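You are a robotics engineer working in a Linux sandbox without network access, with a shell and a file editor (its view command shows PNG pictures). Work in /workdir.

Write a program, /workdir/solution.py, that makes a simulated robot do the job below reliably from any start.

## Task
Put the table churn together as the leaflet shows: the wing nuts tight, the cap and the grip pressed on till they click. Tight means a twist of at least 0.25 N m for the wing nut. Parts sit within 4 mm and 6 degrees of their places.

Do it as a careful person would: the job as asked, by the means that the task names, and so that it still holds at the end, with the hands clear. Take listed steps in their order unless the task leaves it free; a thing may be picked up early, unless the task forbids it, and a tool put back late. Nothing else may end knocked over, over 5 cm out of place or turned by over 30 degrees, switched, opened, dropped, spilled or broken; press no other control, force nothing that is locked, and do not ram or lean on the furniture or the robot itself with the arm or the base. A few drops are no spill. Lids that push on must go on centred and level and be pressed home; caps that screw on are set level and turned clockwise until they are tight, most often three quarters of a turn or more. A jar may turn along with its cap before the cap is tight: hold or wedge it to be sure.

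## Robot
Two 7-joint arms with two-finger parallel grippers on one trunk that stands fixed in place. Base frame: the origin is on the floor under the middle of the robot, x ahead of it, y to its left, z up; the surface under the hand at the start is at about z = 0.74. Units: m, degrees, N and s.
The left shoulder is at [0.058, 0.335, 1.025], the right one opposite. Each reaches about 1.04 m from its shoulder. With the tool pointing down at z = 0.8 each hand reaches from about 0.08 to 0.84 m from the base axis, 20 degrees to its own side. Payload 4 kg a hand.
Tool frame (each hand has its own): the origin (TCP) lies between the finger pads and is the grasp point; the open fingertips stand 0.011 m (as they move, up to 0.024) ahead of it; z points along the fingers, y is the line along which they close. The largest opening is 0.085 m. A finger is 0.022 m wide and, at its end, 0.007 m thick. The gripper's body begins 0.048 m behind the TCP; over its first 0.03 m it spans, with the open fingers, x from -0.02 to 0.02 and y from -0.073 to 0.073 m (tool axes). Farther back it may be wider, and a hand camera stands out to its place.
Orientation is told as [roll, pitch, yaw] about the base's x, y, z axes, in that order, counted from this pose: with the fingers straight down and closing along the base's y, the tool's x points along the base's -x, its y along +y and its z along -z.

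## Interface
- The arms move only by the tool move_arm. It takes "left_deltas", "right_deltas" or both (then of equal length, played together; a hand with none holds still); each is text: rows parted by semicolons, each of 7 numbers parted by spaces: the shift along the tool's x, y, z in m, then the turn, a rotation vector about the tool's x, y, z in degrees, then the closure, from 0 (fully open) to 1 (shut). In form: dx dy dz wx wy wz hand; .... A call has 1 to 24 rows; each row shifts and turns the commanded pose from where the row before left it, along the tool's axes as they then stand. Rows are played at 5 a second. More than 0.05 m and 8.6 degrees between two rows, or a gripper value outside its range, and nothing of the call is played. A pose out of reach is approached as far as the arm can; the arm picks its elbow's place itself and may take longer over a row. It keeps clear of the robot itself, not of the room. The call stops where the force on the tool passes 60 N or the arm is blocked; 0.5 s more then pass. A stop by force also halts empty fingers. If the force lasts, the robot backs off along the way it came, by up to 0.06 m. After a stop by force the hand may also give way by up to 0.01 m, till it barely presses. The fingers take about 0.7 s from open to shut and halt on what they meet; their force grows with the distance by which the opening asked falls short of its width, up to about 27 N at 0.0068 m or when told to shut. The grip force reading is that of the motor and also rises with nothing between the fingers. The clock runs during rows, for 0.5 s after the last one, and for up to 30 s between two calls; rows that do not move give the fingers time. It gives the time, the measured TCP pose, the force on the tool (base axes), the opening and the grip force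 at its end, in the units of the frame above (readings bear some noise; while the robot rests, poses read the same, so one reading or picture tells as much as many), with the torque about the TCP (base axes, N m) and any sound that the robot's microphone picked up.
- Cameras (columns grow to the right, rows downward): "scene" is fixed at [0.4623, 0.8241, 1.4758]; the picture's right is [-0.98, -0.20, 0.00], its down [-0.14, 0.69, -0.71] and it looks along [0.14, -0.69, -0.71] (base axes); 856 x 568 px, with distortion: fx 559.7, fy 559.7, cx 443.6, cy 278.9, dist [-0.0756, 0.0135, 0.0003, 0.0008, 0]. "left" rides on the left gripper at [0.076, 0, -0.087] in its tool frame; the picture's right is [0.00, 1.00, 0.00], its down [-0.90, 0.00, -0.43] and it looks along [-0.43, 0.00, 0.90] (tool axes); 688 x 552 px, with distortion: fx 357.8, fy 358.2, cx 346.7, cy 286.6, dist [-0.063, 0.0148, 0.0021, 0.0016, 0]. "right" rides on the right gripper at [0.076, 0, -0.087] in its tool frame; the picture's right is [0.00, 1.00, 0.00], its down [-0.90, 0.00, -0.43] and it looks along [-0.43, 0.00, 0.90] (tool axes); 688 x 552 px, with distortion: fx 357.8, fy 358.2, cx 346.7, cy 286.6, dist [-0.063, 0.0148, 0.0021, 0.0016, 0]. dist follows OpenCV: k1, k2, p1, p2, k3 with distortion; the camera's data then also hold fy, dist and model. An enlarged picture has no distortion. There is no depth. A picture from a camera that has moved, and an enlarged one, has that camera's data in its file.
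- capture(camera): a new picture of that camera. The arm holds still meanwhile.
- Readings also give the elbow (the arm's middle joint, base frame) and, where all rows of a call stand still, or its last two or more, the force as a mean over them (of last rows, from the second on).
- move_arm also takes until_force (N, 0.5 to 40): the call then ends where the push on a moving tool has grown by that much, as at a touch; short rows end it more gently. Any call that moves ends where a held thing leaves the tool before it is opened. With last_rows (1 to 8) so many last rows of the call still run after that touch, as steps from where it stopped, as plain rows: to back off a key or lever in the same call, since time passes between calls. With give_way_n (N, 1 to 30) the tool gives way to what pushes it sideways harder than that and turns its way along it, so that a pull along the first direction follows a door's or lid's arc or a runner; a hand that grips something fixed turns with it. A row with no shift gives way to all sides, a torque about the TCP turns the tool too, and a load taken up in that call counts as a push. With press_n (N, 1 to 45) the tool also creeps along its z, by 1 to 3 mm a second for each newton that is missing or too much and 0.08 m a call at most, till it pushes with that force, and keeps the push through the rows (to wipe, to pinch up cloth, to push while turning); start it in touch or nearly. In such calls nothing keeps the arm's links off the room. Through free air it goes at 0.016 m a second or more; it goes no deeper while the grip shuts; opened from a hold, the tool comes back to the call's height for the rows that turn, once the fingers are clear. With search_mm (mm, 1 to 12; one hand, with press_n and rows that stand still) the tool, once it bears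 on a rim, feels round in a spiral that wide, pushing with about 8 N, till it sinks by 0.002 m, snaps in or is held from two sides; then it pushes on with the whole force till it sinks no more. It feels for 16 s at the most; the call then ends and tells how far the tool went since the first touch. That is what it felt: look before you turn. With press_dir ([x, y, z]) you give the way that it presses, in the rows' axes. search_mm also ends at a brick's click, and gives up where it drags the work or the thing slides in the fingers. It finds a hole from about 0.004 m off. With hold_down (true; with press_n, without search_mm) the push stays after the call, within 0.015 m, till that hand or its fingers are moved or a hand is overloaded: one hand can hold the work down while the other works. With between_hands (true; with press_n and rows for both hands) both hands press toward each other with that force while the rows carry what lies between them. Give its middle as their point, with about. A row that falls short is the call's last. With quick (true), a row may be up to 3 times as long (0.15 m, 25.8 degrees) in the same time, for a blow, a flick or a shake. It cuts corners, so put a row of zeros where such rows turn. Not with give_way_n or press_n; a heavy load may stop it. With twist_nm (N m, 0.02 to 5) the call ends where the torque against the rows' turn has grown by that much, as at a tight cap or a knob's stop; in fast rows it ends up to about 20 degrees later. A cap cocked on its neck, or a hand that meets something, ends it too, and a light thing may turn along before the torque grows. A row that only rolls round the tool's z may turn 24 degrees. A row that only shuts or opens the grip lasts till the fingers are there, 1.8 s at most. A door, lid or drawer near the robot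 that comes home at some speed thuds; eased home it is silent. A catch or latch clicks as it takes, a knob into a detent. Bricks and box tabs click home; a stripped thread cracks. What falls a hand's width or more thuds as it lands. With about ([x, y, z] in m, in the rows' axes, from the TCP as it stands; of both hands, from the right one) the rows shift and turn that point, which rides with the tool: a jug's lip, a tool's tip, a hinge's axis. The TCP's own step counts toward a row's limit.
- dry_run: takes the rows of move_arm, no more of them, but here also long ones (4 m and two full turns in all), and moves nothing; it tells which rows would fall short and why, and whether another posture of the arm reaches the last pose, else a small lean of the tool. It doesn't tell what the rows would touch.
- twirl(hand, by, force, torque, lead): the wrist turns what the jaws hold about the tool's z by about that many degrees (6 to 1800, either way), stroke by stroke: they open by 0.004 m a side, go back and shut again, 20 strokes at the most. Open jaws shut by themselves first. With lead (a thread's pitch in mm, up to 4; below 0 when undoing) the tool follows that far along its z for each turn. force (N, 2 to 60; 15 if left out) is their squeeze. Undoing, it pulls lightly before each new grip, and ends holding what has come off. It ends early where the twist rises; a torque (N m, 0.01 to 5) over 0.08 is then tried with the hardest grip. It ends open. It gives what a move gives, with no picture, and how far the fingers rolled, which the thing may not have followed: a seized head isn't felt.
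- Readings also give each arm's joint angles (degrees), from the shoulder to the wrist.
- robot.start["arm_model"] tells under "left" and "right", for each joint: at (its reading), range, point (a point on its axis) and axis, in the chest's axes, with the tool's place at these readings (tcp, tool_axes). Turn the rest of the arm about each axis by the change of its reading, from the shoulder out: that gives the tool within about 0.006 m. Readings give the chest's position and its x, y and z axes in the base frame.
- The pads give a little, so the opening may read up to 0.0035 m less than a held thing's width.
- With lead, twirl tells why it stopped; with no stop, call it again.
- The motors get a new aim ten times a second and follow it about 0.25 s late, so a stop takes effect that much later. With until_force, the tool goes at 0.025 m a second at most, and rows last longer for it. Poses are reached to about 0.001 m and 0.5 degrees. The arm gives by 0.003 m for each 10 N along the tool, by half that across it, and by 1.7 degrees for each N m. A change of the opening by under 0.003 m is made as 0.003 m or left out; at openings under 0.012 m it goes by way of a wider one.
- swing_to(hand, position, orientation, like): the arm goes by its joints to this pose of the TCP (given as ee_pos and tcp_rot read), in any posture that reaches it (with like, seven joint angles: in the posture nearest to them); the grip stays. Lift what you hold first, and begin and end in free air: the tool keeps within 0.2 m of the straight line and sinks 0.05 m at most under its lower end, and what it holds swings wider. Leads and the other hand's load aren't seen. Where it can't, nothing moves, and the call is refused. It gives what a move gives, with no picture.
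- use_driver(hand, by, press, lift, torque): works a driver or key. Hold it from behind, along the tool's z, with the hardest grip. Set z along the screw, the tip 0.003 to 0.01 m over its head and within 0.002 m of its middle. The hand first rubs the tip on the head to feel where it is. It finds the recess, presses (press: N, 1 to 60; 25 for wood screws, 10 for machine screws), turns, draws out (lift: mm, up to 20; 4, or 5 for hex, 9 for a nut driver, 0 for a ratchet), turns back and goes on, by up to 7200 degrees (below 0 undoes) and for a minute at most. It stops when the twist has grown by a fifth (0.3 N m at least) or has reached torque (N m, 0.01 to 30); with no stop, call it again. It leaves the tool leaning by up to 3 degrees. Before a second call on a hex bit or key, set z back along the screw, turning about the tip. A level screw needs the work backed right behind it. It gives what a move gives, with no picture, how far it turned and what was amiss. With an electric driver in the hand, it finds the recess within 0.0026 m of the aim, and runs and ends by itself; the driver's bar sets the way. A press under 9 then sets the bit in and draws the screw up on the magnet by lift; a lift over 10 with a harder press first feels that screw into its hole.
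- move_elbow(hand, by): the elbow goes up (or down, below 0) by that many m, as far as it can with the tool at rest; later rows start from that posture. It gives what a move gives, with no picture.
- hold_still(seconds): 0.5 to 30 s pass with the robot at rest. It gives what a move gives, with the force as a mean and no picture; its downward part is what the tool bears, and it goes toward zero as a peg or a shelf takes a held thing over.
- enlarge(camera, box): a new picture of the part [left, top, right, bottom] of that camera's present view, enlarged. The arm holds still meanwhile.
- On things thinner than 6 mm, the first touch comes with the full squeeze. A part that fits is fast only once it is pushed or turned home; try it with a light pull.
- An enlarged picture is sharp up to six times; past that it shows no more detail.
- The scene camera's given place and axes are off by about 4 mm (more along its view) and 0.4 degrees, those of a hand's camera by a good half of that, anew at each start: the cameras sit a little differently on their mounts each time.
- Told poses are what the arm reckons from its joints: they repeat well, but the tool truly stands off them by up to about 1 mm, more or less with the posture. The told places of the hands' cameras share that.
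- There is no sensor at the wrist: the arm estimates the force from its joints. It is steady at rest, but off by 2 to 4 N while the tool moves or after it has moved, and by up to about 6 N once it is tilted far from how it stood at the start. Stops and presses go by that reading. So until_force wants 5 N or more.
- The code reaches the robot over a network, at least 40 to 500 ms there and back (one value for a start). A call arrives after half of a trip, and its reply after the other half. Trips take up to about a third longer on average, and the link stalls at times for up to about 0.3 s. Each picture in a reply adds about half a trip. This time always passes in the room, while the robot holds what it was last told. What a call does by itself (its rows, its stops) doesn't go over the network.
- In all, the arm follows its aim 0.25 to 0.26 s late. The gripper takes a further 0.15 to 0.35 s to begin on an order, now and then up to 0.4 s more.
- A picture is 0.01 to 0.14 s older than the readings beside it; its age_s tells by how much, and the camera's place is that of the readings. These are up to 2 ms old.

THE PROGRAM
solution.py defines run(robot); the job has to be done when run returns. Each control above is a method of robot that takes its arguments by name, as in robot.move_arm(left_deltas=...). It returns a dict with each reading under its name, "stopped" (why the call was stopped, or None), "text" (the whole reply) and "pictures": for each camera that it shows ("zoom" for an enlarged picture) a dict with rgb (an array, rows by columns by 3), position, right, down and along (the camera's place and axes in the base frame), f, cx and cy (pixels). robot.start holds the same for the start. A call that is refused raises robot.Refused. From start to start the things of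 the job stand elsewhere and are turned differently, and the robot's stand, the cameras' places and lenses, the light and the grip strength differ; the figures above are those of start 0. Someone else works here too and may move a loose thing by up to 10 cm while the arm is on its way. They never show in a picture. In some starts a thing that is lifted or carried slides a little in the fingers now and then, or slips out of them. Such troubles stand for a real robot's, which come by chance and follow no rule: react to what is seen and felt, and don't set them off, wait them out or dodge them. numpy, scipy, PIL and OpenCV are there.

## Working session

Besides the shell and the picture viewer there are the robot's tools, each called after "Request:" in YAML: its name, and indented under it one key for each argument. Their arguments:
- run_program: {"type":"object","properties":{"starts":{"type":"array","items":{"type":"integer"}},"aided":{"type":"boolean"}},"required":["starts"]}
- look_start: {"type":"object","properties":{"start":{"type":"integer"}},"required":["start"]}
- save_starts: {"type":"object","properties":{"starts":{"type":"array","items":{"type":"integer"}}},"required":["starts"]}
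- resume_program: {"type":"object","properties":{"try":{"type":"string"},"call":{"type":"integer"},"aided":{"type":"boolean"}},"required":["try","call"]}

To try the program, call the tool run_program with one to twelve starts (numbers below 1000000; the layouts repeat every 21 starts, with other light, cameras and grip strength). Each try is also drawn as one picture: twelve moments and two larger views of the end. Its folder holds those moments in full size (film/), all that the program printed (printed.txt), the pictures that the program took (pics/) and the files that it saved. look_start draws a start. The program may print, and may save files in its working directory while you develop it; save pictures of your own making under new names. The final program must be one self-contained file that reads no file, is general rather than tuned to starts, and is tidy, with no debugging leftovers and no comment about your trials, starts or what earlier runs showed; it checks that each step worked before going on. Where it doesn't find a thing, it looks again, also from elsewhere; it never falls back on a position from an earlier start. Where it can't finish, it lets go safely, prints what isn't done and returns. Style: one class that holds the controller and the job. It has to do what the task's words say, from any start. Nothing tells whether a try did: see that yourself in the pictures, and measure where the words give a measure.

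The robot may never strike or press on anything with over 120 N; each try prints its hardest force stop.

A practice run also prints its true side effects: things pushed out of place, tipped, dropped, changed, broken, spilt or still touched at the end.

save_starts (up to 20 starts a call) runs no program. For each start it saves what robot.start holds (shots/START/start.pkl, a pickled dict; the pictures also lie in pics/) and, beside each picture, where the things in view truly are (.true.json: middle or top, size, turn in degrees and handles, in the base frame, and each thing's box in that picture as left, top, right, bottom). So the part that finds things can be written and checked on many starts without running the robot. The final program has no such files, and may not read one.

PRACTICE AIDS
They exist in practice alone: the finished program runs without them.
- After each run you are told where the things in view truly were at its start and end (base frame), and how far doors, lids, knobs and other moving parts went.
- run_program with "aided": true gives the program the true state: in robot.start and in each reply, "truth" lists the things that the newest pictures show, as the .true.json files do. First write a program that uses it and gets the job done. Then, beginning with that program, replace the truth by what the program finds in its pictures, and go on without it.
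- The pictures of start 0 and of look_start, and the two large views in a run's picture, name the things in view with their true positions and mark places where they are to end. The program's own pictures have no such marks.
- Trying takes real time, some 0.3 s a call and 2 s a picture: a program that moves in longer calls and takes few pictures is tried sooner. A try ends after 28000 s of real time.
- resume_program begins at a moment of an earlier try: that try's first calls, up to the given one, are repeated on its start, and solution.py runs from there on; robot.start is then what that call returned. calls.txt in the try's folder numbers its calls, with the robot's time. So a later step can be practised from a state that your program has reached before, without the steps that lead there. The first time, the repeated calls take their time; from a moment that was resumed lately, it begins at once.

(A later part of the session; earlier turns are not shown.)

```bash
cd /workdir; sed -n 1,380p src/d_job.py
```

```text
# ---------------------------------------------------------------- the controller and the job

FOUND = 0.45
ON_TABLE = (9, 9, 2, 0.01, 0.01, 9)
ANY_WAY = (5, 5, 5, 3, 3, 9)


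class ChurnAssembler:
    """Drives both arms through the job. A step that goes wrong raises RuntimeError and is tried again."""

    def __init__(self, robot):
        self.robot = robot
        self.readings = dict(robot.start)
        self.heard = ""
        self.closure = {hand: 0.0 for hand in SIDES}
        self.mount_error = {hand: np.zeros(6) for hand in SIDES}
        self.whole_view = {}
        self.loose = {}      # part: its pose where it was last seen
        self.fitted = {}     # part: its pose in the tub's frame
        self.held = {}       # hand: (part, its pose in the tool frame)
        self.tub = None

    # ------------------------------------------------------------ arms

    def take(self, reply):
        self.readings.update(reply)
        self.heard += str(reply.get("heard") or "")
        return reply

    def tool(self, hand):
        roll, pitch, yaw = self.readings[f"{hand}_tcp_rot"]
        return frame(self.readings[f"{hand}_ee_pos"], yaw, pitch, roll) @ DOWN

    def opening(self, hand):
        return self.readings[f"{hand}_opening"]

    def push(self, hand):
        return self.readings[f"{hand}_contact_force"][2]

    @staticmethod
    def to_wrist(hand, pose):
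        """From the shoulder to the wrist."""
        return pose[:3, 3] - HAND * pose[:3, 2] - [0.058, 0.335 * SIDES[hand], 1.025]

    def bearing(self, hand, pose):
        x, y, _ = self.to_wrist(hand, pose)
        return np.degrees(np.arctan2(y, x))

    def wind(self, hand, pose, about=165):
        """How far the wrist is turned in a pose; it can go from about 0 to 330 degrees."""
        return about + wrap(SIDES[hand] * (heading(pose) - self.bearing(hand, pose)) - about)

    def upright(self, hand, place, wind):
        """The tool pointing down at a place, with the wrist turned that far."""
        return frame(place, self.bearing(hand, frame(place) @ DOWN) + SIDES[hand] * wind) @ DOWN

    def strain(self, hand, pose):
        """How far (m) a pose lies outside of what the arm does with ease."""
        arm, wind = self.to_wrist(hand, pose), self.wind(hand, pose)
        return (max(0.0, np.linalg.norm(arm) - ARM) + max(0.0, 0.3 - np.hypot(*arm[:2]))
                + max(0.0, 3 - wind, wind - 322) * 0.002)

    def within_reach(self, hand, pose):
        """The pose, drawn in level toward the shoulder if the arm is too short for it."""
        arm = self.to_wrist(hand, pose)
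        share = min(1.0, np.sqrt(max((ARM + 0.008) ** 2 - arm[2] ** 2, 0.01)) / np.hypot(*arm[:2]))
        return frame(arm * [share - 1, share - 1, 0]) @ pose

    def play(self, hand, rows, **limits):
        """Plays rows of shifts and turns; tells whether they ran to their end."""
        for first in range(0, len(rows), 24):
            text = "; ".join(" ".join(f"{value:.5f}" for value in (*row, self.closure[hand])) for row in rows[first:first + 24])
            if self.take(self.robot.move_arm(**{f"{hand}_deltas": text}, **limits))["stopped"]:
                return False
        return True

    def move(self, hand, *goals, step=0.035, **limits):
        """Goes straight from goal to goal, turning the way that the wrist allows."""
        def terms(pose, about):
            roll, pitch, _ = Rotation.from_matrix((pose @ DOWN)[:3, :3]).as_euler("xyz", degrees=True)
            yaw = self.bearing(hand, pose) + SIDES[hand] * self.wind(hand, pose, about)
            return np.r_[pose[:3, 3], yaw + wrap(np.degrees(np.arctan2(-pose[1, 0], -pose[0, 0])) - yaw), pitch, roll]

        pose, rows = self.tool(hand), []
        start = terms(pose, 170 - self.readings[f"{hand}_joint angles"][6])
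        for goal in goals:
            end = terms(goal, 165)
            count = int(np.ceil(max(np.linalg.norm(end[:3] - start[:3]) / step, np.abs(end[3:] - start[3:]).sum() / 8, 1)))
            for between in np.linspace(start, end, count + 1)[1:]:
                following = self.within_reach(hand, frame(between[:3], *between[3:]) @ DOWN)
                change, pose = inv(pose) @ following, following
                rows.append(np.r_[change[:3, 3], Rotation.from_matrix(change[:3, :3]).as_rotvec(degrees=True)])
            rows.append(np.zeros(6))
            start = end
        return self.play(hand, rows, **limits)

    def go(self, hand, *goals, exact=False):
        """A move through free air; with exact, what is left of the way is made up."""
        for _ in range(4 if exact else 1):
            if not self.move(hand, *goals):
                raise RuntimeError(f"the {hand} arm stopped: {self.readings['stopped']}")
            goals = goals[-1:]
            left = inv(self.tool(hand)) @ goals[0]
            if np.linalg.norm(left[:3, 3]) < 0.0005 and Rotation.from_matrix(left[:3, :3]).magnitude() < 0.006:
                break

    def safe_height(self, hand, pose):
        """The TCP's height at which the hand, turned as in the pose, and its load pass over everything."""
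        top = max([TABLE + 0.17] + [carry(place, model.points)[:, 2].max() for model, place in self.assembly()])
        hang = 0.025
        if hand in self.held:
            name, grasp = self.held[hand]
            hang = max(hang, pose[2, 3] - carry(pose @ grasp, PARTS[name].model.points)[:, 2].min())
        return top + hang + 0.012

    def travel(self, hand, goal, exact=False):
        """Up, across and down."""
        start = self.tool(hand)
        height = max(self.safe_height(hand, start), self.safe_height(hand, goal))
        over = [raised(pose, height - pose[2, 3]) for pose in (start, goal) if pose[2, 3] < height - 0.002]
        self.go(hand, *over, goal, exact=exact)

    def lower(self, hand, goal, force=7):
        """Goes gently to the goal or till something is met; tells how far above the goal it ended."""
        free = self.push(hand)
        for _ in range(3):
            if self.move(hand, goal, step=0.005, until_force=force) or self.push(hand) - free > 0.6 * force:
                break
        return self.tool(hand)[2, 3] - goal[2, 3]

    def fingers(self, hand, width):
        self.closure[hand] = float(np.clip(1 - width / 0.085, 0, 1))
        self.play(hand, [np.zeros(6)])

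    def let_go(self, hand, width):
        """Opens the fingers and draws them up."""
        self.held.pop(hand, None)
        self.fingers(hand, width)
        pose = self.tool(hand)
        self.go(hand, raised(pose, max(0.03, self.safe_height(hand, pose) - pose[2, 3])))

    def park(self, hand):
        self.travel(hand, self.upright(hand, (0.47, 0.47 * SIDES[hand], 1.03), 20))

    def clearance(self, hand_pose, opening, spared):
        """How near (m) the hand comes to the things other than the spared part."""
        things = self.assembly() + [(PARTS[name].model, pose) for name, pose in self.loose.items() if name != spared]
        points = carry(inv(hand_pose), np.vstack([carry(pose, model.points[::3]) for model, pose in things]))
        points = points[np.hypot(*points[:, :2].T) < 0.13]
        pieces = gripper(round(opening * 1000)).solids + WRIST_AND_CAMERA.solids
        return min((points @ piece.planes[:, :3].T + piece.planes[:, 3]).max(axis=1).min(initial=1.0) for piece in pieces)

    # ------------------------------------------------------------ looking

    def view_of(self, hand, picture):
        return correct(make_view(picture, self.tool(hand), self.opening(hand)), self.mount_error[hand])

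    def look(self, hand):
        self.whole_view[hand] = self.view_of(hand, self.take(self.robot.capture(camera=hand))["pictures"][hand])
        return self.whole_view[hand]

    def look_at(self, hand, model, pose, margin=0.012):
        """A picture enlarged around a part."""
        whole = self.whole_view[hand]
        now = Record(lens=whole.lens, camera=self.tool(hand) @ whole.mount)
        pixels = project(now, carry(pose, model.points))
        border = margin * pixels_per_metre(now, carry(pose, model.middle))
        low, high = (np.array([edge(pixels.real), edge(pixels.imag)]) for edge in (np.min, np.max))
        size = np.array(whole.image.shape[1::-1])
        half = size * max(((high - low + 2 * border) / size).max(), 1 / 6) / 2
        if half[0] > 0.4 * size[0]:
            return self.look(hand)
        middle = np.clip((low + high) / 2, half, size - half)
        box = [int(value) for value in (*(middle - half), *(middle + half))]
        return self.view_of(hand, self.take(self.robot.enlarge(camera=hand, box=box))["pictures"]["zoom"])

    def assembly(self, without=None):
        """The tub and what is on it, as (shape, pose)."""
        if self.tub is None:
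            return []
        poses = {"tub": np.eye(4), **self.fitted}
        return [(PARTS[name].model, self.tub @ pose) for name, pose in poses.items() if name != without]

    def load(self, hand):
        return [(PARTS[name].model, self.tool(hand) @ grasp) for name, grasp in [self.held[hand]]] if hand in self.held else []

    @staticmethod
    def rests(name):
        """The ways in which a part can lie on the table."""
        spec = PARTS[name]
        turn_step = min(15, np.degrees(5 * spec.step / spec.model.size))
        ways = [(frame(), spec.period)] + ([(frame(pitch=90), 360)] if name == "grip" else [])
        poses = []
        for way, period in ways:
            way = way @ frame(-spec.model.middle)
            way = raised(way, -carry(way, spec.model.points)[:, 2].min())
            poses += [frame(yaw=turn) @ way for turn in np.arange(0, max(period, 1), turn_step)]
        return poses

    def spot(self, view, name, centre, radius):
        """The pose of a loose part that the view shows within radius of centre, or None."""
        spec = PARTS[name]
        places = np.r_[centre[:2], TABLE + (0 if name == "tub" else 0.003)] + grid(spec.step, radius, radius, 0)
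        if name != "tub" and self.tub is not None:
            places = places[np.linalg.norm(places[:, :2] - self.tub[:2, 3], axis=1) > 0.085]
            places = places[~hidden(places, view.camera[:3, 3], self.assembly()[:1])]
        twins = [pose for other, pose in self.loose.items() if other != name and PARTS[other].model is spec.model]
        for twin in twins:
            places = places[np.linalg.norm(places[:, :2] - twin[:2, 3], axis=1) > 0.015]
        fits = search(view, spec.model, self.rests(name), spec.step, places)
        return fits[0][1] if fits and fits[0][0] > FOUND else None

    def confirm(self, hand, name, pose):
        """The pose of a loose part from a close look where it should be, or None."""
        model = PARTS[name].model
        span = (6, 6, 0, 0, 0, 8 if PARTS[name].period or lean(pose) > 45 else 0)
        share, pose = settle(self.look_at(hand, model, pose), model, pose, frame(carry(pose, model.middle)),
                             span, ON_TABLE, self.assembly())
        return pose if share > FOUND else None

    def vantages(self, hand, last, height):
        """Poses from which to look: over the last known place, then over the table, the hand's own side first."""
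        side = SIDES[hand]
        places = [(x, y * side, wind) for x, y, wind in (
            (0.58, 0.28, 15), (0.48, 0.36, 15), (0.68, 0.34, 15), (0.64, 0.14, 30), (0.48, 0.12, 30),
            (0.55, 0.52, 10), (0.52, -0.05, 40), (0.55, 0.3, 110), (0.55, 0.2, 200), (0.55, 0.25, 290))]
        if last is not None:
            places = [(last[0], last[1], 20), (last[0] + 0.03, last[1], 60), *places]
        return [self.within_reach(hand, self.upright(hand, (max(x, 0.45), y, height), wind)) for x, y, wind in places]

    def find(self, hand, name):
        """Looks for a loose part, from more and more places."""
        last = self.loose.pop(name, None)
        last = None if last is None else carry(last, PARTS[name].model.middle)
        self.fingers(hand, 0.085)
        for pose in self.vantages(hand, last, max(1.02 if PARTS[name].hand == "left" else 0, self.safe_height(hand, DOWN))):
            self.travel(hand, pose)
            view = self.look(hand)
            for centre, radius in ([] if last is None else [(last, 0.02)]) + [(pose[:3, 3], 0.25)]:
                found = self.spot(view, name, centre, radius)
                found = None if found is None else self.confirm(hand, name, found)
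                if found is not None:
                    self.loose[name] = found
                    return found
        raise RuntimeError(f"the {name} is nowhere to be seen")

    def find_tub(self, hand):
        """Measures the tub from where the hand is; if it has been moved, looks for it."""
        if self.tub is not None and self.see_tub(hand, self.look(hand), self.tub):
            return
        centre = (0.56, 0.02) if self.tub is None else self.tub[:2, 3]
        for shift, wind in (((0, 0), 35), ((0.08, 0.06), 35), ((-0.08, -0.06), 35), ((0, 0), 130), ((0, 0), 220)):
            place = (*(np.add(centre, shift) * 0.8 + [0.11, 0]), max(1.07, self.safe_height(hand, self.tool(hand))))
            self.travel(hand, self.within_reach(hand, self.upright(hand, place, wind)))
            view = self.look(hand)
            found = self.spot(view, "tub", centre, 0.22)
            if found is not None and self.see_tub(hand, view, found):
                return
        raise RuntimeError("the tub is nowhere to be seen")

    def see_tub(self, hand, view, pose):
        if self.tub is not None and abs(wrap(heading(pose) - heading(self.tub))) > 90:
            pose = pose @ frame(yaw=180)
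        others = [(PARTS[name].model, pose @ place) for name, place in self.fitted.items()] + self.load(hand)
        share, pose = settle(view, SHAPES["tub"], pose, pose, (8, 8, 0, 0, 0, 4), (9, 9, 1, 0.01, 0.01, 3), others)
        if share > FOUND:
            self.tub = pose
        return share > FOUND

    def see_held(self, hand):
        """Measures how the held part sits in the fingers, in which it can slide and swing."""
        name, grasp = self.held[hand]
        spec, tool = PARTS[name], self.tool(hand)
        if not self.holds(hand):
            raise RuntimeError(f"the {name} slipped out of the fingers")
        view = self.look_at(hand, spec.model, tool @ grasp)
        for span in ((4, 0, 4, 0, 4, 0), (12, 0, 12, 0, 24, 0)):
            share, pose = settle(view, spec.model, tool @ grasp, tool @ frame((0, 0, 0.015)), span, (5, 0.5, 5, 0.5, 4, 2))
            if share > FOUND:
                self.held[hand] = (name, inv(tool) @ pose)
                return
        raise RuntimeError(f"the {name} does not sit in the fingers as it should")

    def holds(self, hand):
        width = PARTS[self.held[hand][0]].width
        return max(0.0012, width - 0.005) < self.opening(hand) < width + 0.005

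    # ------------------------------------------------------------ getting ready

    def survey(self):
        """Notes where the tub and the loose parts are."""
        self.park("right")
        self.find_tub("left")
        for hand, height in (("left", 1.05), ("right", 0.98)):
            for pose in self.vantages(hand, None, height)[:3]:
                missing = [name for name, spec in PARTS.items() if spec.hand == hand and name not in ("tub", *self.loose)]
                if missing:
                    self.travel(hand, pose)
                    view = self.look(hand)
                for name in missing:
                    found = self.spot(view, name, pose[:3, 3], 0.25)
                    if found is not None:
                        self.loose[name] = found

    def tub_strain(self, tub):
        """How far (m) the hardest poses of the job lie beyond easy reach with the tub at this pose."""
        work = [("left", 0, 1.06), ("right", 0, 1.01), ("right", 0.093, 0.965), ("right", -0.093, 0.965)]
        return max(self.strain(hand, self.upright(hand, (*carry(tub, (x, 0, 0))[:2], z), 90)) for hand, x, z in work)

    def free_table(self, view, points):
        """Which points on the table are bare wood or covered by the tub."""
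        small = level(view, 2)
        pixels = project(small, points)
        bare = cv2.blur(small.colours[COLOURS.index("wood")], (3, 3))[lookup(small, pixels)] > 0.5
        solid_tub = Record(solids=[Record(**{**vars(piece), "bore": 0.0}) for piece in SHAPES["tub"].solids])
        return bare & inside(small, pixels) | hidden(points + [0, 0, 0.001], view.camera[:3, 3], [(solid_tub, self.tub)])

    def choose_tub_place(self, view):
        """The nearest place on bare table at which both arms can work on the tub."""
        ring = circle(0.088, 0.0, sides=24)
        options = []
        for shift in grid(0.01, 0.24, 0.12, 0):
            if shift[0] > 0.03:
                continue
            way = self.tub[:3, 3] * [1, 1, 0] + [0, 0, TABLE] + np.linspace(0, 1, 6)[1:, None] * shift
            if self.free_table(view, (way[:, None] + ring).reshape(-1, 3)).mean() < 0.99:
                continue
            for turn in (0, -25, 25, -50, 50):
                pose = frame(shift) @ self.tub @ frame(yaw=turn)
                crowding = sum(max(0.0, 0.19 - apart(pose, other)) for other in self.loose.values())
                options.append((40 * self.tub_strain(pose) + 5 * crowding + np.linalg.norm(shift) + abs(turn) * 0.002, pose))
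        return min(options, key=lambda option: option[0])[1] if options else self.tub

    def bring_tub_near(self):
        """Slides the tub, held by its wall, to where both arms reach over it."""
        for _ in range(3):
            if self.tub_strain(self.tub) < 0.004:
                return
            hand = "left" if self.tub[1, 3] > 0 else "right"
            self.park("right" if hand == "left" else "left")
            self.travel(hand, self.upright(hand, (0.5, self.tub[1, 3], 1.08), 25) @ frame(pitch=-8))
            self.find_tub(hand)
            goal = self.choose_tub_place(self.whole_view[hand])
            if self.tub_strain(goal) > self.tub_strain(self.tub) - 0.002:
                return
            self.slide_tub(hand, goal)

    def slide_tub(self, hand, goal):
        grasps = [frame(yaw=around) @ frame((0.0765, 0, 0.113), flip) @ DOWN
                  for around in (*range(45, 136, 15), *range(225, 316, 15)) for flip in (90, -90)]
        pull = (goal - self.tub)[:3, 3]

        def cost(grasp):
            ends = [raised(self.tub @ grasp, 0.09), goal @ grasp]
            lead = (self.tub[:3, :3] @ grasp[:3, 3]) @ pull / (np.linalg.norm(pull) + 1e-6)
            turn = abs(self.wind(hand, ends[0]) - self.wind(hand, ends[1]))
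            return sum(20 * self.strain(hand, pose) for pose in ends) + (turn > 120) - lead

        grasp = min(grasps, key=cost)
        self.fingers(hand, 0.04)
        self.travel(hand, raised(self.tub @ grasp, 0.09))
        self.find_tub(hand)
        self.travel(hand, raised(self.tub @ grasp, 0.09))
        if self.lower(hand, self.tub @ grasp) < 0.006:
            self.fingers(hand, 0)
            if 0.005 < self.opening(hand) < 0.016:
                self.move(hand, goal @ grasp, step=0.008)
                self.tub = frame((*(self.tool(hand) @ inv(grasp))[:2, 3], TABLE), heading(self.tool(hand) @ inv(grasp)))
        self.let_go(hand, 0.04)
        self.fingers(hand, 0.085)
        self.travel(hand, self.upright(hand, (*self.tub[:2, 3], 1.04), 35))
        self.find_tub(hand)

    def calibrate_camera(self, hand):
        """Finds how the hand's camera sits on its mount by looking into the tub at four turns of the wrist."""
        self.mount_error[hand] = np.zeros(6)
        self.fingers(hand, 0.085)
        self.travel(hand, self.upright(hand, (*self.tub[:2, 3], 1.02), 20))
```

```bash
cd /workdir; sed -n 381,720p src/d_job.py; cat dev/hooks.py dev/build.py
```

```text
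        self.find_tub(hand)
        views, poses, place = [], [], (*self.tub[:2, 3], 0.97)
        for wind in (20, 110, 200, 290):
            self.go(hand, self.upright(hand, place, wind))
            views.append(self.look(hand))
            if not self.see_tub(hand, views[-1], self.tub):
                raise RuntimeError("the tub did not stay in view")
            poses.append(self.tub)
        error, pose = calibrate(views, SHAPES["tub"], poses)
        if min(support(correct(view, error), SHAPES["tub"], pose) for view in views) < FOUND:
            raise RuntimeError(f"the {hand} camera's views of the tub do not agree")
        self.mount_error[hand], self.tub = error, pose

    # ------------------------------------------------------------ picking up

    @staticmethod
    def grasps(name):
        """Tool poses in the part's frame that hold it along its axis."""
        spec = PARTS[name]
        height = spec.tips + fingertip(spec.width)
        if name == "can":
            return [frame(yaw=turn) @ frame((0, side * 0.0434, height)) @ DOWN for turn in range(0, 360, 15) for side in (1, -1)]
        turns = {0: range(0, 360, 15), 90: range(0, 360, 45), 180: (0, 180), 360: (0, 180)}[spec.period]
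        return [frame((0, 0, height), turn) @ DOWN for turn in turns]

    def effort(self, hand, name, pose):
        """What speaks against closing the fingers on a part at this tool pose; under 1 it is fine."""
        squeeze = max(0.0, 0.008 - self.clearance(pose, PARTS[name].opening, name))
        return 100 * self.strain(hand, pose) + 80 * squeeze + self.wind(hand, pose) / 1500

    def seize(self, hand, name, grasp):
        """Takes a loose part by the given grasp, after a last look at it, and lifts it a little."""
        spec = PARTS[name]
        back = frame((0, 0, spec.tips - spec.model.points[:, 2].max() - 0.02 if lean(self.loose[name]) < 45 else -0.05))
        self.fingers(hand, 0.085 if name == "can" else spec.opening + 0.015)
        self.travel(hand, self.loose[name] @ grasp @ back)
        pose = self.confirm(hand, name, self.loose[name])
        if pose is None:
            raise RuntimeError(f"the {name} is no longer where it was")
        self.loose[name] = pose
        self.closure[hand] = 1 - spec.opening / 0.085
        self.go(hand, pose @ grasp @ back, exact=True)
        if self.lower(hand, pose @ grasp) > 0.004:
            raise RuntimeError(f"the fingers met something over the {name}")
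        self.fingers(hand, 0)
        self.held[hand] = (name, inv(self.tool(hand)) @ pose)
        if not self.holds(hand):
            self.let_go(hand, spec.opening)
            raise RuntimeError(f"the fingers missed the {name}")
        self.go(hand, raised(self.tool(hand), 0.025))
        self.held[hand] = (name, inv(grasp))

    def pick_up(self, name):
        hand = PARTS[name].hand
        pose = self.find(hand, name)
        if lean(pose) > 20:
            self.stand_up(hand, name)
            pose = self.find(hand, name)

        def cost(grasp):
            lifted = raised(pose @ grasp, 0.17 if PARTS[name].hand == "left" else 0.05)
            return (self.effort(hand, name, pose @ grasp) + 30 * self.strain(hand, lifted)
                    + min(self.seat_cost(hand, name, seat, inv(grasp)) for seat in self.seats(name)))

        self.seize(hand, name, min(self.grasps(name), key=cost))

    def stand_up(self, hand, name):
        """Takes a lying part at a slant, swings it upright and sets it down."""
        pose = self.loose[name]
        axis = np.degrees(np.arctan2(pose[1, 2], pose[0, 2]))
        tool = frame((0, 0, 0), axis + 180, -25) @ DOWN
        tool[:3, 3] = carry(pose, (0, 0, 0.028)) - 0.0145 * tool[:3, 2]
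        self.seize(hand, name, inv(pose) @ tool)
        self.go(hand, raised(self.tool(hand), 0.08))
        self.see_held(hand)
        grasp = self.held[hand][1]
        middle = carry(pose, PARTS[name].model.middle)
        stands = [frame((*middle[:2], TABLE + 0.001), turn) @ frame(yaw=-heading(inv(grasp))) @ inv(grasp) for turn in range(0, 360, 10)]
        goal = min(stands, key=lambda stand: self.effort(hand, name, stand) + abs(self.wind(hand, stand) - 130) / 200)
        self.go(hand, frame(self.tool(hand)[:3, 3], heading(goal)) @ DOWN, raised(goal, 0.08), raised(goal, 0.025))
        self.lower(hand, goal, 6)
        self.loose[name] = self.tool(hand) @ grasp
        self.held.pop(hand)
        self.fingers(hand, 0.055)
        self.go(hand, raised(self.tool(hand), 0.11))

    def put_back(self, hand):
        """Sets what the hand still holds down where it came from."""
        name, grasp = self.held[hand]
        if self.holds(hand):
            goal = self.loose[name] @ inv(grasp)
            self.travel(hand, raised(goal, 0.02))
            self.lower(hand, raised(goal, -0.006), 6)
        self.let_go(hand, PARTS[name].opening)

    # ------------------------------------------------------------ fitting

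    def seats(self, name):
        """The poses that a part may take on the churn."""
        spec = PARTS[name]
        place, yaw = carry(self.tub, (STUD_AT.get(name, 0), 0, spec.seat)), heading(self.tub)
        under = {"dasher": "can", "lid": "can", "crank": "dasher", "cap": "dasher", "grip": "crank"}.get(name)
        if under in self.fitted:
            below = self.tub @ self.fitted[under]
            place[:2] = carry(below, {"can": (0, 0, 0.1), "dasher": (0, 0, 0.15), "crank": (CRANK_THROW, 0, 0.035)}[under])[:2]
            if name == "crank":
                yaw += wrap(heading(below) - yaw, 90)
        return [frame(place, yaw + turn) for turn in range(0, 360, {"dasher": 90, "bridge": 180, "crank": 180}.get(name, 15))]

    def seat_cost(self, hand, name, seat, grasp):
        pose = seat @ inv(grasp)
        cost = 100 * self.strain(hand, raised(pose, self.safe_height(hand, pose) - pose[2, 3]))
        cost += abs(self.wind(hand, pose) - 60) / (200 if name in STUD_AT else 2000)
        if name == "can":
            cost += abs((inv(self.tub) @ pose)[0, 1])
        if name == "crank":
            cost += np.linalg.norm(self.to_wrist(hand, seat @ frame((CRANK_THROW, 0, 0)) @ DOWN))
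        return cost

    def see_peg(self, hand, name):
        """Measures the stud, shaft or pin that a part goes onto."""
        if name in STUD_AT:
            model, pose, owner = SHAPES["stud"], self.tub @ frame((STUD_AT[name], 0, 0)), "tub"
        else:
            owner = "crank" if name == "grip" else "dasher"
            model, pose = SHAPES["crank" if name == "grip" else "shaft end"], self.tub @ self.fitted[owner]
        others = self.assembly(without=owner) + self.load(hand)
        pivot = frame(carry(pose, model.middle))
        span = (4, 4, 0, 0, 0, {"crank": 45, "grip": 8}.get(name, 0))
        share, found = settle(self.look_at(hand, model, pose), model, pose, pivot, span, (5, 5, 0.3, 0.1, 0.1, 9), others)
        if share < FOUND * 0.7:
            raise RuntimeError(f"the place of the {name} cannot be made out")
        if owner == "tub":
            self.tub = frame(carry(found, model.middle) - pivot[:3, 3]) @ self.tub
        else:
            self.fitted[owner] = inv(self.tub) @ found

    def line_up(self, hand, name):
        """Brings the held part over its measured place; gives that place."""
        def hover(seat):
            pose = seat @ inv(self.held[hand][1])
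            return raised(pose, self.safe_height(hand, pose) - pose[2, 3])

        def nearest(seat):
            return min(self.seats(name), key=lambda other: abs(wrap(heading(other) - heading(seat))))

        for _ in range(3):
            seat = min(self.seats(name), key=lambda other: self.seat_cost(hand, name, other, self.held[hand][1]))
            aside = [hover(seat) @ frame((-0.025, side * 0.035, 0)) for side in (1, -1)]
            self.travel(hand, min(aside, key=lambda pose: np.linalg.norm(self.to_wrist(hand, pose))))
            before = self.tub
            self.see_held(hand)
            self.find_tub(hand)
            if apart(before, self.tub) < 0.015:
                break
        if name in (*STUD_AT, "crank", "cap", "grip"):
            self.see_peg(hand, name)
        seat = nearest(seat)
        self.travel(hand, hover(seat))
        self.see_held(hand)
        return seat

    def insert(self, hand, name):
        """Lowers the held part onto its place till it rests there."""
        entry = {"can": 0.028, "dasher": 0.108, "lid": 0.077, "bridge": 0.046, "crank": 0.032, "cap": 0.018, "grip": 0.036}
        proud = 0.0095 if name in STUD_AT else 0.006 if name in ("cap", "grip") else 0.003
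        for _ in range(3):
            seat = self.line_up(hand, name)
            goal = seat @ inv(self.held[hand][1])
            self.go(hand, raised(goal, entry.get(name, 0.02)), exact=True)
            short = self.lower(hand, raised(goal, -0.003)) - 0.003
            if short > proud and self.holds(hand):
                short = self.wiggle(hand, raised(goal, -0.003)) - 0.003
            if not self.holds(hand):
                raise RuntimeError(f"the {name} slipped out of the fingers")
            if short < proud:
                return seat
        raise RuntimeError(f"the {name} does not go onto its place")

    def wiggle(self, hand, goal):
        """Eases a part that rests on an edge to all sides, with slight twists, till it sinks."""
        height = self.tool(hand)[2, 3] - goal[2, 3]
        for x, y, turn in ((1, 0, 3), (-1, 0, -3), (0, 1, 6), (0, -1, -6)):
            aim = goal @ frame((x * 0.0013, y * 0.0013, 0), turn)
            self.move(hand, raised(aim, height + 0.002))
            if self.lower(hand, aim) < height - 0.003:
                return self.lower(hand, goal)
        return height

    def press_home(self, hand, limit):
        """Pushes straight down till a click is heard or the push reaches the limit (N)."""
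        self.heard = ""
        for _ in range(16):
            if "snap" in self.heard or "click" in self.heard or self.push(hand) > limit:
                break
            self.play(hand, [(0, 0, 0.001, 0, 0, 0)] * 2)
        return "snap" in self.heard or "click" in self.heard

    def snap_on(self, hand, name, seat):
        """Presses a part home in the grip, and if that is not firm enough, with the shut fingertips."""
        clicked = "snap" in self.heard or self.press_home(hand, 20)
        pose = self.tool(hand)
        self.play(hand, [(0, 0, -0.0003 * max(0.0, self.push(hand) - 3), 0, 0, 0)])
        self.let_go(hand, PARTS[name].opening)
        if not clicked:
            top = frame(carry(seat, (0, 0, PARTS[name].model.points[:, 2].max() + 0.024)), heading(pose)) @ DOWN
            self.fingers(hand, 0)
            self.go(hand, raised(top, 0.015), exact=True)
            self.lower(hand, raised(top, -0.002))
            clicked = self.press_home(hand, 47)
            self.go(hand, raised(top, 0.04))
        return clicked

    def twist(self, hand):
        return self.readings[f"{hand}_moment"][2]

    def screw_down(self, hand, name):
        """Turns the nut half a turn at a time till it is tight."""
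        start = self.tool(hand)
        lowest = self.tub[2, 3] + PARTS[name].seat + PARTS[name].tips + fingertip(PARTS[name].width)
        first_wind, idle = self.wind(hand, start), self.twist(hand)
        for stroke in range(1, 21):
            left = max(15.0, first_wind + 180 - self.wind(hand, self.tool(hand)))
            row = np.array([0, 0, THREAD_PITCH / 360, 0, 0, 1]) * left / np.ceil(left / 15)
            if self.play(hand, [row] * int(np.ceil(left / 15)), twist_nm=0.35):
                idle = self.twist(hand) if stroke < 8 else idle
            elif self.tighten(hand, idle):
                self.let_go(hand, 0.05)
                return True
            self.fingers(hand, 0.05)
            now = self.tool(hand)
            axis = frame((*start[:2, 3], max(lowest, start[2, 3] - stroke * THREAD_PITCH / 2)), heading(now)) @ DOWN
            self.move(hand, axis)
            self.play(hand, [(0, 0, 0, 0, 0, -22.5)] * 8)
            self.fingers(hand, 0)
            if not self.holds(hand):
                break
        self.let_go(hand, 0.05)
        return False

    def tighten(self, hand, idle):
        """Turns on in small steps till the nut takes well over the twist that counts as tight."""
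        for _ in range(10):
            if self.twist(hand) - idle > 0.42:
                return True
            self.play(hand, [(0, 0, 0, 0, 0, 2.5)] * 2)
        return self.twist(hand) - idle > 0.33

    def see_fitted(self, hand, name, seat):
        """Checks by sight that a part sits on its place, and notes how."""
        spec = PARTS[name]
        self.fitted[name] = inv(self.tub) @ seat
        self.fingers(hand, 0.085)
        self.travel(hand, self.upright(hand, (*seat[:2, 3], self.safe_height(hand, DOWN) + 0.02), self.wind(hand, self.tool(hand))))
        self.find_tub(hand)
        seat = self.tub @ self.fitted.pop(name)
        span = (4, 4, 3, 0, 0, 90 if name in STUD_AT else 10 if spec.period else 0)
        view = self.look_at(hand, spec.model, seat)
        share, pose = settle(view, spec.model, seat, frame(carry(seat, spec.model.middle)), span, ANY_WAY, self.assembly())
        if share < FOUND * 0.7 or apart(pose, seat) > 0.004 or abs(pose[2, 3] - seat[2, 3]) > 0.0025 or lean(pose) > 5:
            raise RuntimeError(f"the {name} does not sit on its place")
        self.fitted[name] = inv(self.tub) @ pose
        self.loose.pop(name, None)

    def fit(self, name):
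        hand = PARTS[name].hand
        self.pick_up(name)
        self.heard = ""
        seat = self.insert(hand, name)
        if name in STUD_AT:
            if not self.screw_down(hand, name):
                raise RuntimeError(f"the {name} did not get tight")
        elif name in ("cap", "grip"):
            if not self.snap_on(hand, name, seat):
                raise RuntimeError(f"the {name} did not click")
        else:
            self.let_go(hand, PARTS[name].opening - 0.008)
        self.see_fitted(hand, name, seat)

    def square_crank(self):
        """Turns the crank by its grip till it stands across the bridge, as the leaflet shows it."""
        hand, spec = "right", PARTS["grip"]
        crank, grip = (self.tub @ self.fitted[name] for name in ("crank", "grip"))
        hub = frame(crank[:3, 3])
        start = self.upright(hand, carry(grip, (0, 0, spec.tips + fingertip(spec.width))), 130)
        turns = [wrap(heading(self.tub) + side - heading(crank)) for side in (90, -90)]
        turn = min(turns, key=lambda by: np.linalg.norm(self.to_wrist(hand, hub @ frame(yaw=by) @ inv(hub) @ start)))
        self.fingers(hand, spec.opening)
        self.travel(hand, raised(start, 0.04), exact=True)
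        self.lower(hand, start)
        self.fingers(hand, 0)
        about = [float(value) for value in carry(inv(self.tool(hand)), hub[:3, 3]) * [1, 1, 0]]
        self.play(hand, [(0, 0, 0, 0, 0, -turn / 18)] * 18, about=about)
        self.let_go(hand, spec.opening)
        turned = hub @ frame(yaw=turn) @ inv(hub)
        for name in ("dasher", "crank", "cap", "grip"):
            self.fitted[name] = inv(self.tub) @ turned @ self.tub @ self.fitted[name]
        for name in ("crank", "cap", "grip"):
            self.see_fitted(hand, name, self.tub @ self.fitted[name])

    # ------------------------------------------------------------ the job

    def attempt(self, step, *arguments):
        """Does a step, and after a mishap frees the hands and does it again."""
        for _ in range(4):
            try:
                step(*arguments)
                return True
            except (RuntimeError, self.robot.Refused) as trouble:
                print(f"Trouble: {trouble}")
                self.free_hands()
        return False

    def free_hands(self):
        for hand in list(self.held):
            try:
                self.put_back(hand)
            except (RuntimeError, self.robot.Refused):
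                self.held.pop(hand, None)
                self.fingers(hand, 0.085)

    def run(self):
        steps = [("finding the parts", self.survey), ("bringing the tub within reach", self.bring_tub_near),
                 ("clearing the way", self.park, "left"), ("setting up the right camera", self.calibrate_camera, "right"),
                 ("clearing the way", self.park, "right"), ("setting up the left camera", self.calibrate_camera, "left"),
                 *[(f"the {name}", self.fit, name) for name in ("can", "dasher", "lid")],
                 ("clearing the way", self.park, "left"),
                 *[(f"the {name}", self.fit, name) for name in ("bridge", *STUD_AT, "crank", "cap", "grip")],
                 ("turning the crank across the bridge", self.square_crank)]
        while steps and self.attempt(*steps[0][1:]):
            steps.pop(0)
        for hand in SIDES:
            self.attempt(self.park, hand)
        print("Not done: " + ", ".join(step[0] for step in steps) if steps else "The churn is put together.")


def run(robot):
    ChurnAssembler(robot).run()


# ======== development only
import pickle, time, traceback
np.set_printoptions(precision=1, suppress=True, linewidth=200)
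_DEV = Record(n=0, me=None, truth={}, t0=time.time())
def _p(pose): return '%s y%.1f l%.1f' % (pose[:3, 3] * 1000, heading(pose), lean(pose))
def _name(model): return [k for k, v in SHAPES.items() if v is model][0]
def _log(*a): print('%6.1f' % _DEV.me.readings['clock'], *a)
def _draw(view, seen):
    im = np.clip(255 * (view.image[..., ::-1] / 255) ** 0.8, 0, 255).astype(np.uint8).copy()
    for p, n in zip(seen.pixels, seen.normals):
        a, b = p + 1j * n * 1.5, p - 1j * n * 1.5
        cv2.line(im, (int(a.real * 16), int(a.imag * 16)), (int(b.real * 16), int(b.imag * 16)), (0, 255, 0), 1, cv2.LINE_AA, 4)
    return im
_settle, _search = settle, search
_quiet = [False]
def settle(view, model, pose, pivot, span, leeway, others=()):
    share, found = _settle(view, model, pose, pivot, span, leeway, others)
    if not _quiet[0]:
        _DEV.n += 1
        d = inv(pivot) @ found @ inv(pose) @ pivot
        _log('  fit#%d v%d %s %.2f' % (_DEV.n, view.id, _name(model), share), _p(found), 'moved', d[:3, 3] * 1000, Rotation.from_matrix(d[:3, :3]).as_rotvec(degrees=True))
        cv2.imwrite('f%03d.jpg' % _DEV.n, _draw(view, visible(view, model, found, others)))
        pickle.dump((view.id, _name(model), pose, pivot, span, leeway, [(_name(m), p) for m, p in others]), open('f%03d.pkl' % _DEV.n, 'wb'))
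    return share, found
def search(view, model, rests, step, places):
    _quiet[0] = True; t = time.process_time()
    try: fits = _search(view, model, rests, step, places)
    finally: _quiet[0] = False
    _log('  search v%d %s %.1fs' % (view.id, _name(model), time.process_time() - t), ' | '.join('%.2f %s' % (s, _p(p)) for s, p in fits[:2]))
    return fits
class Dev(ChurnAssembler):
    views = 0
    def take(self, reply):
        if reply.get('stopped'): _log('  STOP', reply['stopped'][:110])
        if reply.get('heard'): _log('  HEARD', reply['heard'])
        if 'out of reach' in reply['text']: _log('  REACH', [l for l in reply['text'].split('\n') if 'out of reach' in l][0][:120])
        for t in reply.get('truth') or []: _DEV.truth[t['name'] + ('%.1f' % t['centre'][2] if 'nut' in t['name'] else '')] = t
        return super().take(reply)
    def view_of(self, hand, picture):
        v = super().view_of(hand, picture); self.views += 1; v.id = self.views
        pickle.dump(({**picture, 'rgb': cv2.imencode('.jpg', picture['rgb'], [1, 97])[1]}, self.tool(hand), self.opening(hand), self.mount_error[hand]), open('v%03d.pkl' % v.id, 'wb'))
        return v
    def state(self, h):
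        r = self.readings
        return 'tcp %s F %s Mz %.2f o %.1f J %s' % (_p(self.tool(h) @ DOWN), np.array(r[h + '_contact_force']), r[h + '_moment'][2], r[h + '_opening'] * 1000, [int(j) for j in r[h + '_joint angles']])
    def lower(self, hand, goal, force=7):
        e = (self.tool(hand) - goal)[:3, 3] * 1000
        r = super().lower(hand, goal, force); _log('  lower from', e, 'to', (self.tool(hand) - goal)[:3, 3] * 1000, self.state(hand)); return r
    def play(self, hand, rows, **k):
        r = super().play(hand, rows, **k)
        if 'twist_nm' in k or (len(rows) == 2 and np.any(rows[1])) or 'about' in k: _log('  play', self.state(hand))
        return r
    def fingers(self, hand, width):
        super().fingers(hand, width)
        if width == 0 and hand not in self.held: _log('  shut', self.state(hand))
    def calibrate_camera(self, hand):
        super().calibrate_camera(hand); e = self.mount_error[hand]; _log('  cal', e[:3] * 1000, (np.degrees(e[3:]) * 100).round(), _p(self.tub))
    def slide_tub(self, hand, goal):
        _log('  slide', hand, _p(self.tub), '->', _p(goal), 'strain %.3f -> %.3f' % (self.tub_strain(self.tub), self.tub_strain(goal))); super().slide_tub(hand, goal)
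    def attempt(self, step, *a):
        _log('=== ', step.__name__, *a, 'real %.0f cpu %.0f' % (time.time() - _DEV.t0, time.process_time()))
        r = super().attempt(step, *a)
        if a and _DEV.truth and a[0] in PARTS:
            for k, t in _DEV.truth.items():
                if a[0].split()[-1] == t['name'].split()[-1] or 'tub' in k: _log('  TRUE', k, t['centre'], t['yaw'], t['tilt'], t['foot_top_z'])
        return r
def run(robot):
    _DEV.me = Dev(robot)
    try: _DEV.me.run()
    except Exception: traceback.print_exc(); print(traceback.format_exc())
    for i in range(40): print('.')
import sys,glob
s=''.join(open(f).read() for f in sorted(glob.glob('/workdir/src/*.py')))
open('/workdir/dev/sol.py','w').write(s)
for a in sys.argv[1:]: s+=open('/workdir/dev/%s.py'%('hooks' if a=='dev' else a)).read()
open('/workdir/solution.py','w').write(s); compile(s,'solution.py','exec')
```

```bash
cd /workdir; sed -n 1,90p runs/018_start3/printed.txt | cut -c1-260
```

```text
   0.0 ===  survey real 0 cpu 1
   4.2   search v1 tub 3.6s 0.10 [758.4  48.9 739.8] y110.2 l0.0 | 0.10 [764.2  61.5 739.8] y149.5 l0.0
   9.7   search v2 tub 2.8s 0.14 [ 738.9 -144.8  740.2] y110.5 l0.0 | 0.10 [ 637.9 -166.2  739.8] y160.1 l0.0
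  14.7   search v3 tub 4.1s 0.68 [564.5  15.5 739.2] y74.7 l0.0 | 0.24 [ 781.6 -165.7  740. ] y52.3 l0.0
  14.7   fit#1 v3 tub 0.74 [564.2  16.2 738.9] y73.9 l0.0 moved [ 0.5  0.5 -0.3] [ 0.   0.  -0.9]
  22.2   search v4 can 0.3s 0.90 [603.3 389.9 742.6] y-1.1 l0.0 | 0.28 [768.3 267.  742.9] y-0.0 l0.0
  22.2   search v4 dasher 2.3s 0.71 [552.  280.6 743.2] y33.2 l0.0 | 0.71 [552.2 280.6 743.2] y33.1 l0.0
  22.2   search v4 lid 0.1s 0.95 [461.5 360.  742.8] y-1.2 l0.0 | 0.15 [455.  361.3 743.1] y-0.5 l0.0
  27.9   search v5 bridge 0.6s 0.48 [ 561.3 -192.3  742.5] y-1.5 l0.0 | 0.44 [ 553.6 -192.7  742.3] y178.3 l0.0
  27.9   search v5 nut 0.4s 0.42 [ 640.8 -332.1  742.9] y-1.3 l0.0 | 0.23 [514.3 -53.9 743. ] y110.0 l0.0
  27.9   search v5 nut 0.4s 0.42 [ 640.8 -332.1  742.9] y-1.3 l0.0 | 0.23 [514.3 -53.9 743. ] y110.0 l0.0
  27.9   search v5 crank 0.2s 0.80 [ 488.2 -300.2  742.5] y177.4 l0.0 | 0.29 [ 479.2 -299.4  742.7] y177.2 l0.0
  27.9   search v5 cap 0.0s 0.72 [ 573.6 -259.5  742.9] y-0.0 l0.0 | 0.03 [ 587.7 -248.9  743. ] y0.0 l0.0
  27.9   search v5 grip 0.1s 0.41 [ 555.7 -328.7  742.7] y-0.3 l0.0 | 0.22 [ 527.2 -322.1  755.5] y-19.1 l90.0
  32.8   search v6 nut 0.5s 0.37 [ 643.2 -266.3  743. ] y36.9 l0.0 | 0.31 [ 651.6 -264.1  743. ] y10.0 l0.0
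  32.8   search v6 nut 0.4s 0.37 [ 643.2 -266.3  743. ] y36.9 l0.0 | 0.31 [ 651.6 -264.1  743. ] y10.0 l0.0
  32.8   search v6 grip 0.1s 0.37 [ 554.  -329.8  742.9] y0.3 l0.0 | 0.21 [ 572.2 -327.1  755.6] y-167.7 l90.0
  36.9   search v7 nut 0.5s 0.37 [ 643.6 -266.3  742.9] y148.6 l0.0 | 0.28 [ 651.8 -324.2  743. ] y9.9 l0.0
  36.9   search v7 nut 0.4s 0.37 [ 643.6 -266.3  742.9] y148.6 l0.0 | 0.28 [ 651.8 -324.2  743. ] y9.9 l0.0
  36.9   search v7 grip 0.1s 0.43 [ 556.9 -329.2  742.8] y0.4 l0.0 | 0.31 [ 932.7 -585.4  743. ] y-0.2 l0.0
  36.9 ===  bring_tub_near real 44 cpu 21
  43.9   fit#2 v8 tub 0.78 [564.6  16.7 738.6] y73.8 l0.0 moved [ 0.6 -0.3 -0.3] [ 0.   0.  -0.1]
  43.9   slide left [564.6  16.7 738.6] y73.8 l0.0 -> [554.6   6.7 738.6] y73.8 l0.0 strain 0.013 -> 0.000
  51.8   fit#3 v9 tub 0.84 [565.6  14.3 739.1] y73.7 l0.0 moved [-2.  -1.6  0.5] [-0.  -0.  -0.1]
  58.8   lower from [ 0.1  0.  88.9] to [0.5 0.1 1. ] tcp [499.  -22.4 853.1] y118.9 l0.2 F [-1.3 -4.   2.1] Mz 0.04 o 40.3 J [34, 44, -7, 76, 6, 58, 17]
  60.3   shut tcp [499.9 -21.4 853.8] y119.5 l1.2 F [ 0.7 -1.6  2.3] Mz 0.31 o 11.2 J [35, 44, -6, 77, 6, 58, 16]
  71.0   fit#4 v10 tub 0.84 [553.5   5.8 738.9] y72.6 l0.0 moved [-2.8  2.6 -1.1] [ 0.   0.  -1.2]
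  71.0 ===  park left real 67 cpu 22
  75.4 ===  calibrate_camera right real 69 cpu 22
  80.1   fit#5 v11 tub 0.82 [552.6   7.8 738.4] y72.4 l0.0 moved [ 1.7  1.5 -0.5] [-0.   0.  -0.2]
  82.0   fit#6 v12 tub 0.80 [552.9   8.  738.3] y72.4 l0.0 moved [ 0.3 -0.3 -0.1] [-0.  0. -0.]
  85.8   fit#7 v13 tub 0.80 [553.2   6.4 738.4] y72.3 l0.0 moved [-1.4 -0.8  0.1] [ 0.   0.  -0.1]
  89.7   fit#8 v14 tub 0.79 [551.5   5.3 738.2] y72.1 l0.0 moved [-1.7  1.3 -0.1] [ 0.  -0.  -0.2]
  93.7   fit#9 v15 tub 0.80 [550.8   6.7 737.7] y72.3 l0.0 moved [ 1.1  1.  -0.5] [ 0.  -0.   0.2]
  93.7   cal [ 0.2 -1.3 -2.1] [-6. 16. -0.] [552.1   6.6 740. ] y72.4 l0.0
  93.7 ===  park right real 84 cpu 24
 101.8 ===  calibrate_camera left real 88 cpu 24
 106.5   fit#10 v16 tub 0.85 [553.7   6.3 738.7] y72.6 l0.0 moved [ 0.2 -1.6 -1.3] [0.  0.  0.1]
 108.4   fit#11 v17 tub 0.83 [554.    6.3 738.9] y72.5 l0.0 moved [ 0.1 -0.3  0.2] [ 0.   0.  -0.1]
 112.2   fit#12 v18 tub 0.85 [553.9   4.2 738.9] y72.4 l0.0 moved [-2.  -0.5  0. ] [-0.   0.  -0.1]
 116.1   fit#13 v19 tub 0.84 [556.1   4.4 739.2] y72.5 l0.0 moved [ 0.8 -2.   0.3] [-0.  -0.   0.1]
 120.0   fit#14 v20 tub 0.85 [555.7   6.3 739.1] y72.4 l0.0 moved [ 1.7  1.  -0.1] [ 0.  -0.  -0.1]
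 120.0   cal [-0.8 -0.8 -0.7] [ -4. -10.  -0.] [554.9   5.3 740. ] y72.5 l0.0
 120.0 ===  fit can real 104 cpu 26
 129.2   search v21 can 0.1s 0.82 [605.4 389.7 743.7] y0.6 l0.0
 129.2   fit#15 v22 can 0.99 [605.5 390.1 743.8] y1.7 l0.0 moved [0.1 0.4 0.1] [ 0.  -0.   1.1]
 133.5   fit#16 v23 can 0.85 [605.6 390.2 743.5] y0.4 l0.0 moved [ 0.1  0.1 -0.3] [-0.  -0.  -1.3]
 141.9   lower from [ 0.  -0.4 48.2] to [-0.2  0.7 -0. ] tcp [593.9 432.8 844.4] y15.7 l0.3 F [-1.6 -1.1  1.6] Mz -0.02 o 29.5 J [-26, 45, -26, 81, 22, 57, 158]
 143.4   shut tcp [593.9 432.8 844.7] y15.7 l0.3 F [-2.  -1.3  1.6] Mz 0.06 o 4.0 J [-26, 45, -26, 81, 22, 57, 158]
 149.1   fit#17 v24 can 0.30 [526.1  39.6 923.5] y58.2 l0.5 moved [ 1.3  0.3 -0.2] [-0.2 -0.1 -1.2]
 149.1   fit#18 v24 can 0.30 [526.1  39.6 923.5] y58.2 l0.5 moved [ 1.3  0.3 -0.2] [-0.2 -0.1 -1.2]
Trouble: the can does not sit in the fingers as it should
 154.2   STOP stopped in row 7 (left hand): the force on the tool changed by as much as was asked; the commanded pose now li
 156.3   lower from [-1.8  1.7 28.8] to [0.6 0.  6.6] tcp [594.7 432.1 845. ] y15.4 l0.2 F [-2.2 -2.3  1.9] Mz 0.11 o 4.0 J [-25, 46, -27, 80, 22, 58, 158]
 162.6   search v25 can 0.2s 0.87 [606.5 390.1 743.8] y-0.2 l0.0
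 162.6   fit#19 v26 can 0.98 [606.5 390.5 743.8] y-0.3 l0.0 moved [ 0.   0.4 -0. ] [ 0.  -0.  -0.1]
 166.8   fit#20 v27 can 0.85 [606.9 390.6 743.6] y-0.9 l0.0 moved [ 0.4  0.1 -0.2] [-0.  -0.  -0.6]
 171.8   lower from [ 0.4 -0.1 48. ] to [ 0.1 -0.1  0.1] tcp [596.4 432.6 844.6] y14.4 l0.1 F [-0.5 -2.2  2.5] Mz 0.07 o 30.4 J [-26, 46, -28, 80, 23, 58, 158]
 173.3   shut tcp [596.2 432.5 844.8] y14.3 l0.0 F [-1.7 -2.3  3.2] Mz 0.02 o 4.0 J [-26, 46, -28, 80, 23, 58, 158]
 174.4   STOP stopped in row 5 (left hand): the held thing left the tool; the commanded pose is now the measured one
Trouble: the left arm stopped: stopped in row 5 (left hand): the held thing left the tool; the commanded pose is now the measured one
 182.1   search v28 can 0.1s 0.88 [605.4 403.7 743.5] y-0.8 l0.0
 182.1   fit#21 v29 can 0.98 [605.6 404.2 743.7] y-1.0 l0.0 moved [0.2 0.5 0.2] [ 0.  -0.  -0.3]
 186.3   fit#22 v30 can 0.85 [605.4 404.  743.9] y-0.7 l0.0 moved [-0.2 -0.1  0.2] [ 0.  -0.   0.3]
 194.6   lower from [ 0.3 -0.2 47.5] to [ 0.7 -0.2 -0.5] tcp [616.8 361.8 844.3] y14.5 l0.3 F [-0.7 -3.   2.2] Mz -0.02 o 30.1 J [-18, 48, -28, 77, 24, 60, 151]
 196.2   shut tcp [616.9 361.9 844.6] y14.6 l0.4 F [-0.8 -3.   2.2] Mz 0.01 o 4.0 J [-18, 48, -28, 77, 24, 60, 151]
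 201.4   fit#23 v31 can 0.56 [531.1  39.1 920.4] y56.9 l0.9 moved [ 0.9 -1.  -0.1] [ 0.3 -0.6  0.4]
 201.4   fit#24 v32 tub 0.89 [555.1   5.2 740.2] y72.4 l0.0 moved [-0.  -0.2  0.2] [-0. -0. -0.]
 204.1   fit#25 v33 can 0.50 [554.8   4.7 922.1] y58.1 l0.4 moved [-0.1  0.1  0.2] [-0.   0.1 -0.5]
 206.3   STOP stopped in row 8 (left hand): the force on the tool changed by as much as was asked; the commanded pose now li
 210.3   lower from [ 0.   0.2 31.4] to [ 0.3 -0.5  2.5] tcp [596.3  -7.2 854.6] y72.1 l0.5 F [ 0.2 -2.3  4.3] Mz -0.03 o 4.0 J [24, 55, -18, 56, 15, 70, 67]
 217.2   fit#26 v34 tub 0.87 [554.9   5.3 739.8] y72.4 l0.0 moved [-0.   0.3 -0.3] [ 0.  0. -0.]
 217.2   fit#27 v35 can 0.89 [555.3   5.4 753.9] y56.9 l0.2 moved [ 0.5 -0.   0.1] [ 0.1  0.1 -0.5]
 217.2   TRUE churn tub [0.554, 0.006, 0.825] 72.0 0 [0.74, 0.91]
 217.2   TRUE cream can [0.555, 0.006, 0.806] -17.0 0 [0.754, 0.859]
 217.2 ===  fit dasher real 187 cpu 30
 221.8   search v36 dasher 0.4s 0.63 [553.8 280.3 743.3] y33.3 l0.0 | 0.39 [552.1 280.5 742.8] y29.5 l0.0
 221.8   fit#28 v37 dasher 0.84 [553.9 280.5 744. ] y33.2 l0.0 moved [0.1 0.3 0.7] [ 0.   0.  -0.1]
 226.4   fit#29 v38 dasher 0.87 [553.8 280.6 743.8] y33.2 l0.0 moved [-0.1  0.1 -0.3] [-0.  0.  0.]
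 232.8   lower from [ 0.   0.1 75.5] to [-0.4 -0.4  0.2] tcp [553.5 280.2 876. ] y32.9 l0.1 F [-0.4 -2.8  2.8] Mz -0.01 o 40.3 J [-11, 38, -28, 89, 20, 56, 124]
 234.3   shut tcp [553.5 280.3 876.1] y32.9 l0.4 F [-0.5 -2.1  2.7] Mz 0.19 o 12.1 J [-11, 38, -28, 90, 20, 56, 124]
 235.4   STOP stopped in row 4 (left hand): the held thing left the tool; the commanded pose is now the measured one
Trouble: the left arm stopped: stopped in row 4 (left hand): the held thing left the tool; the commanded pose is now the measured one
 242.6   search v39 dasher 0.4s 0.05 [578.3 299.5 743. ] y40.8 l0.0 | 0.02 [531.  260.4 743. ] y81.3 l0.0
 242.6   search v39 dasher 2.1s 0.19 [792.9 220.9 743.1] y1.5 l0.0 | 0.19 [633.5 312.2 743.1] y10.7 l0.0
 247.6   search v40 dasher 0.6s 0.02 [578.2 302.2 743. ] y41.6 l0.0 | 0.01 [529.8 271.3 743. ] y57.4 l0.0
 247.6   search v40 dasher 3.4s 0.20 [664.  328.9 743. ] y41.2 l0.0 | 0.17 [640.1 314.1 743. ] y35.6 l0.0
 254.2   search v41 dasher 0.6s 0.04 [578.6 301.  743. ] y75.0 l0.0 | 0.01 [536.4 262.6 743. ] y80.7 l0.0
 254.2   search v41 dasher 2.9s 0.21 [834.4 215.4 743.1] y-0.1 l0.0 | 0.16 [827.5 292.6 742.9] y80.7 l0.0
 259.7   search v42 dasher 0.4s 0.09 [578.9 303.9 743. ] y63.6 l0.0 | 0.04 [554.3 305.  743. ] y39.7 l0.0
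```

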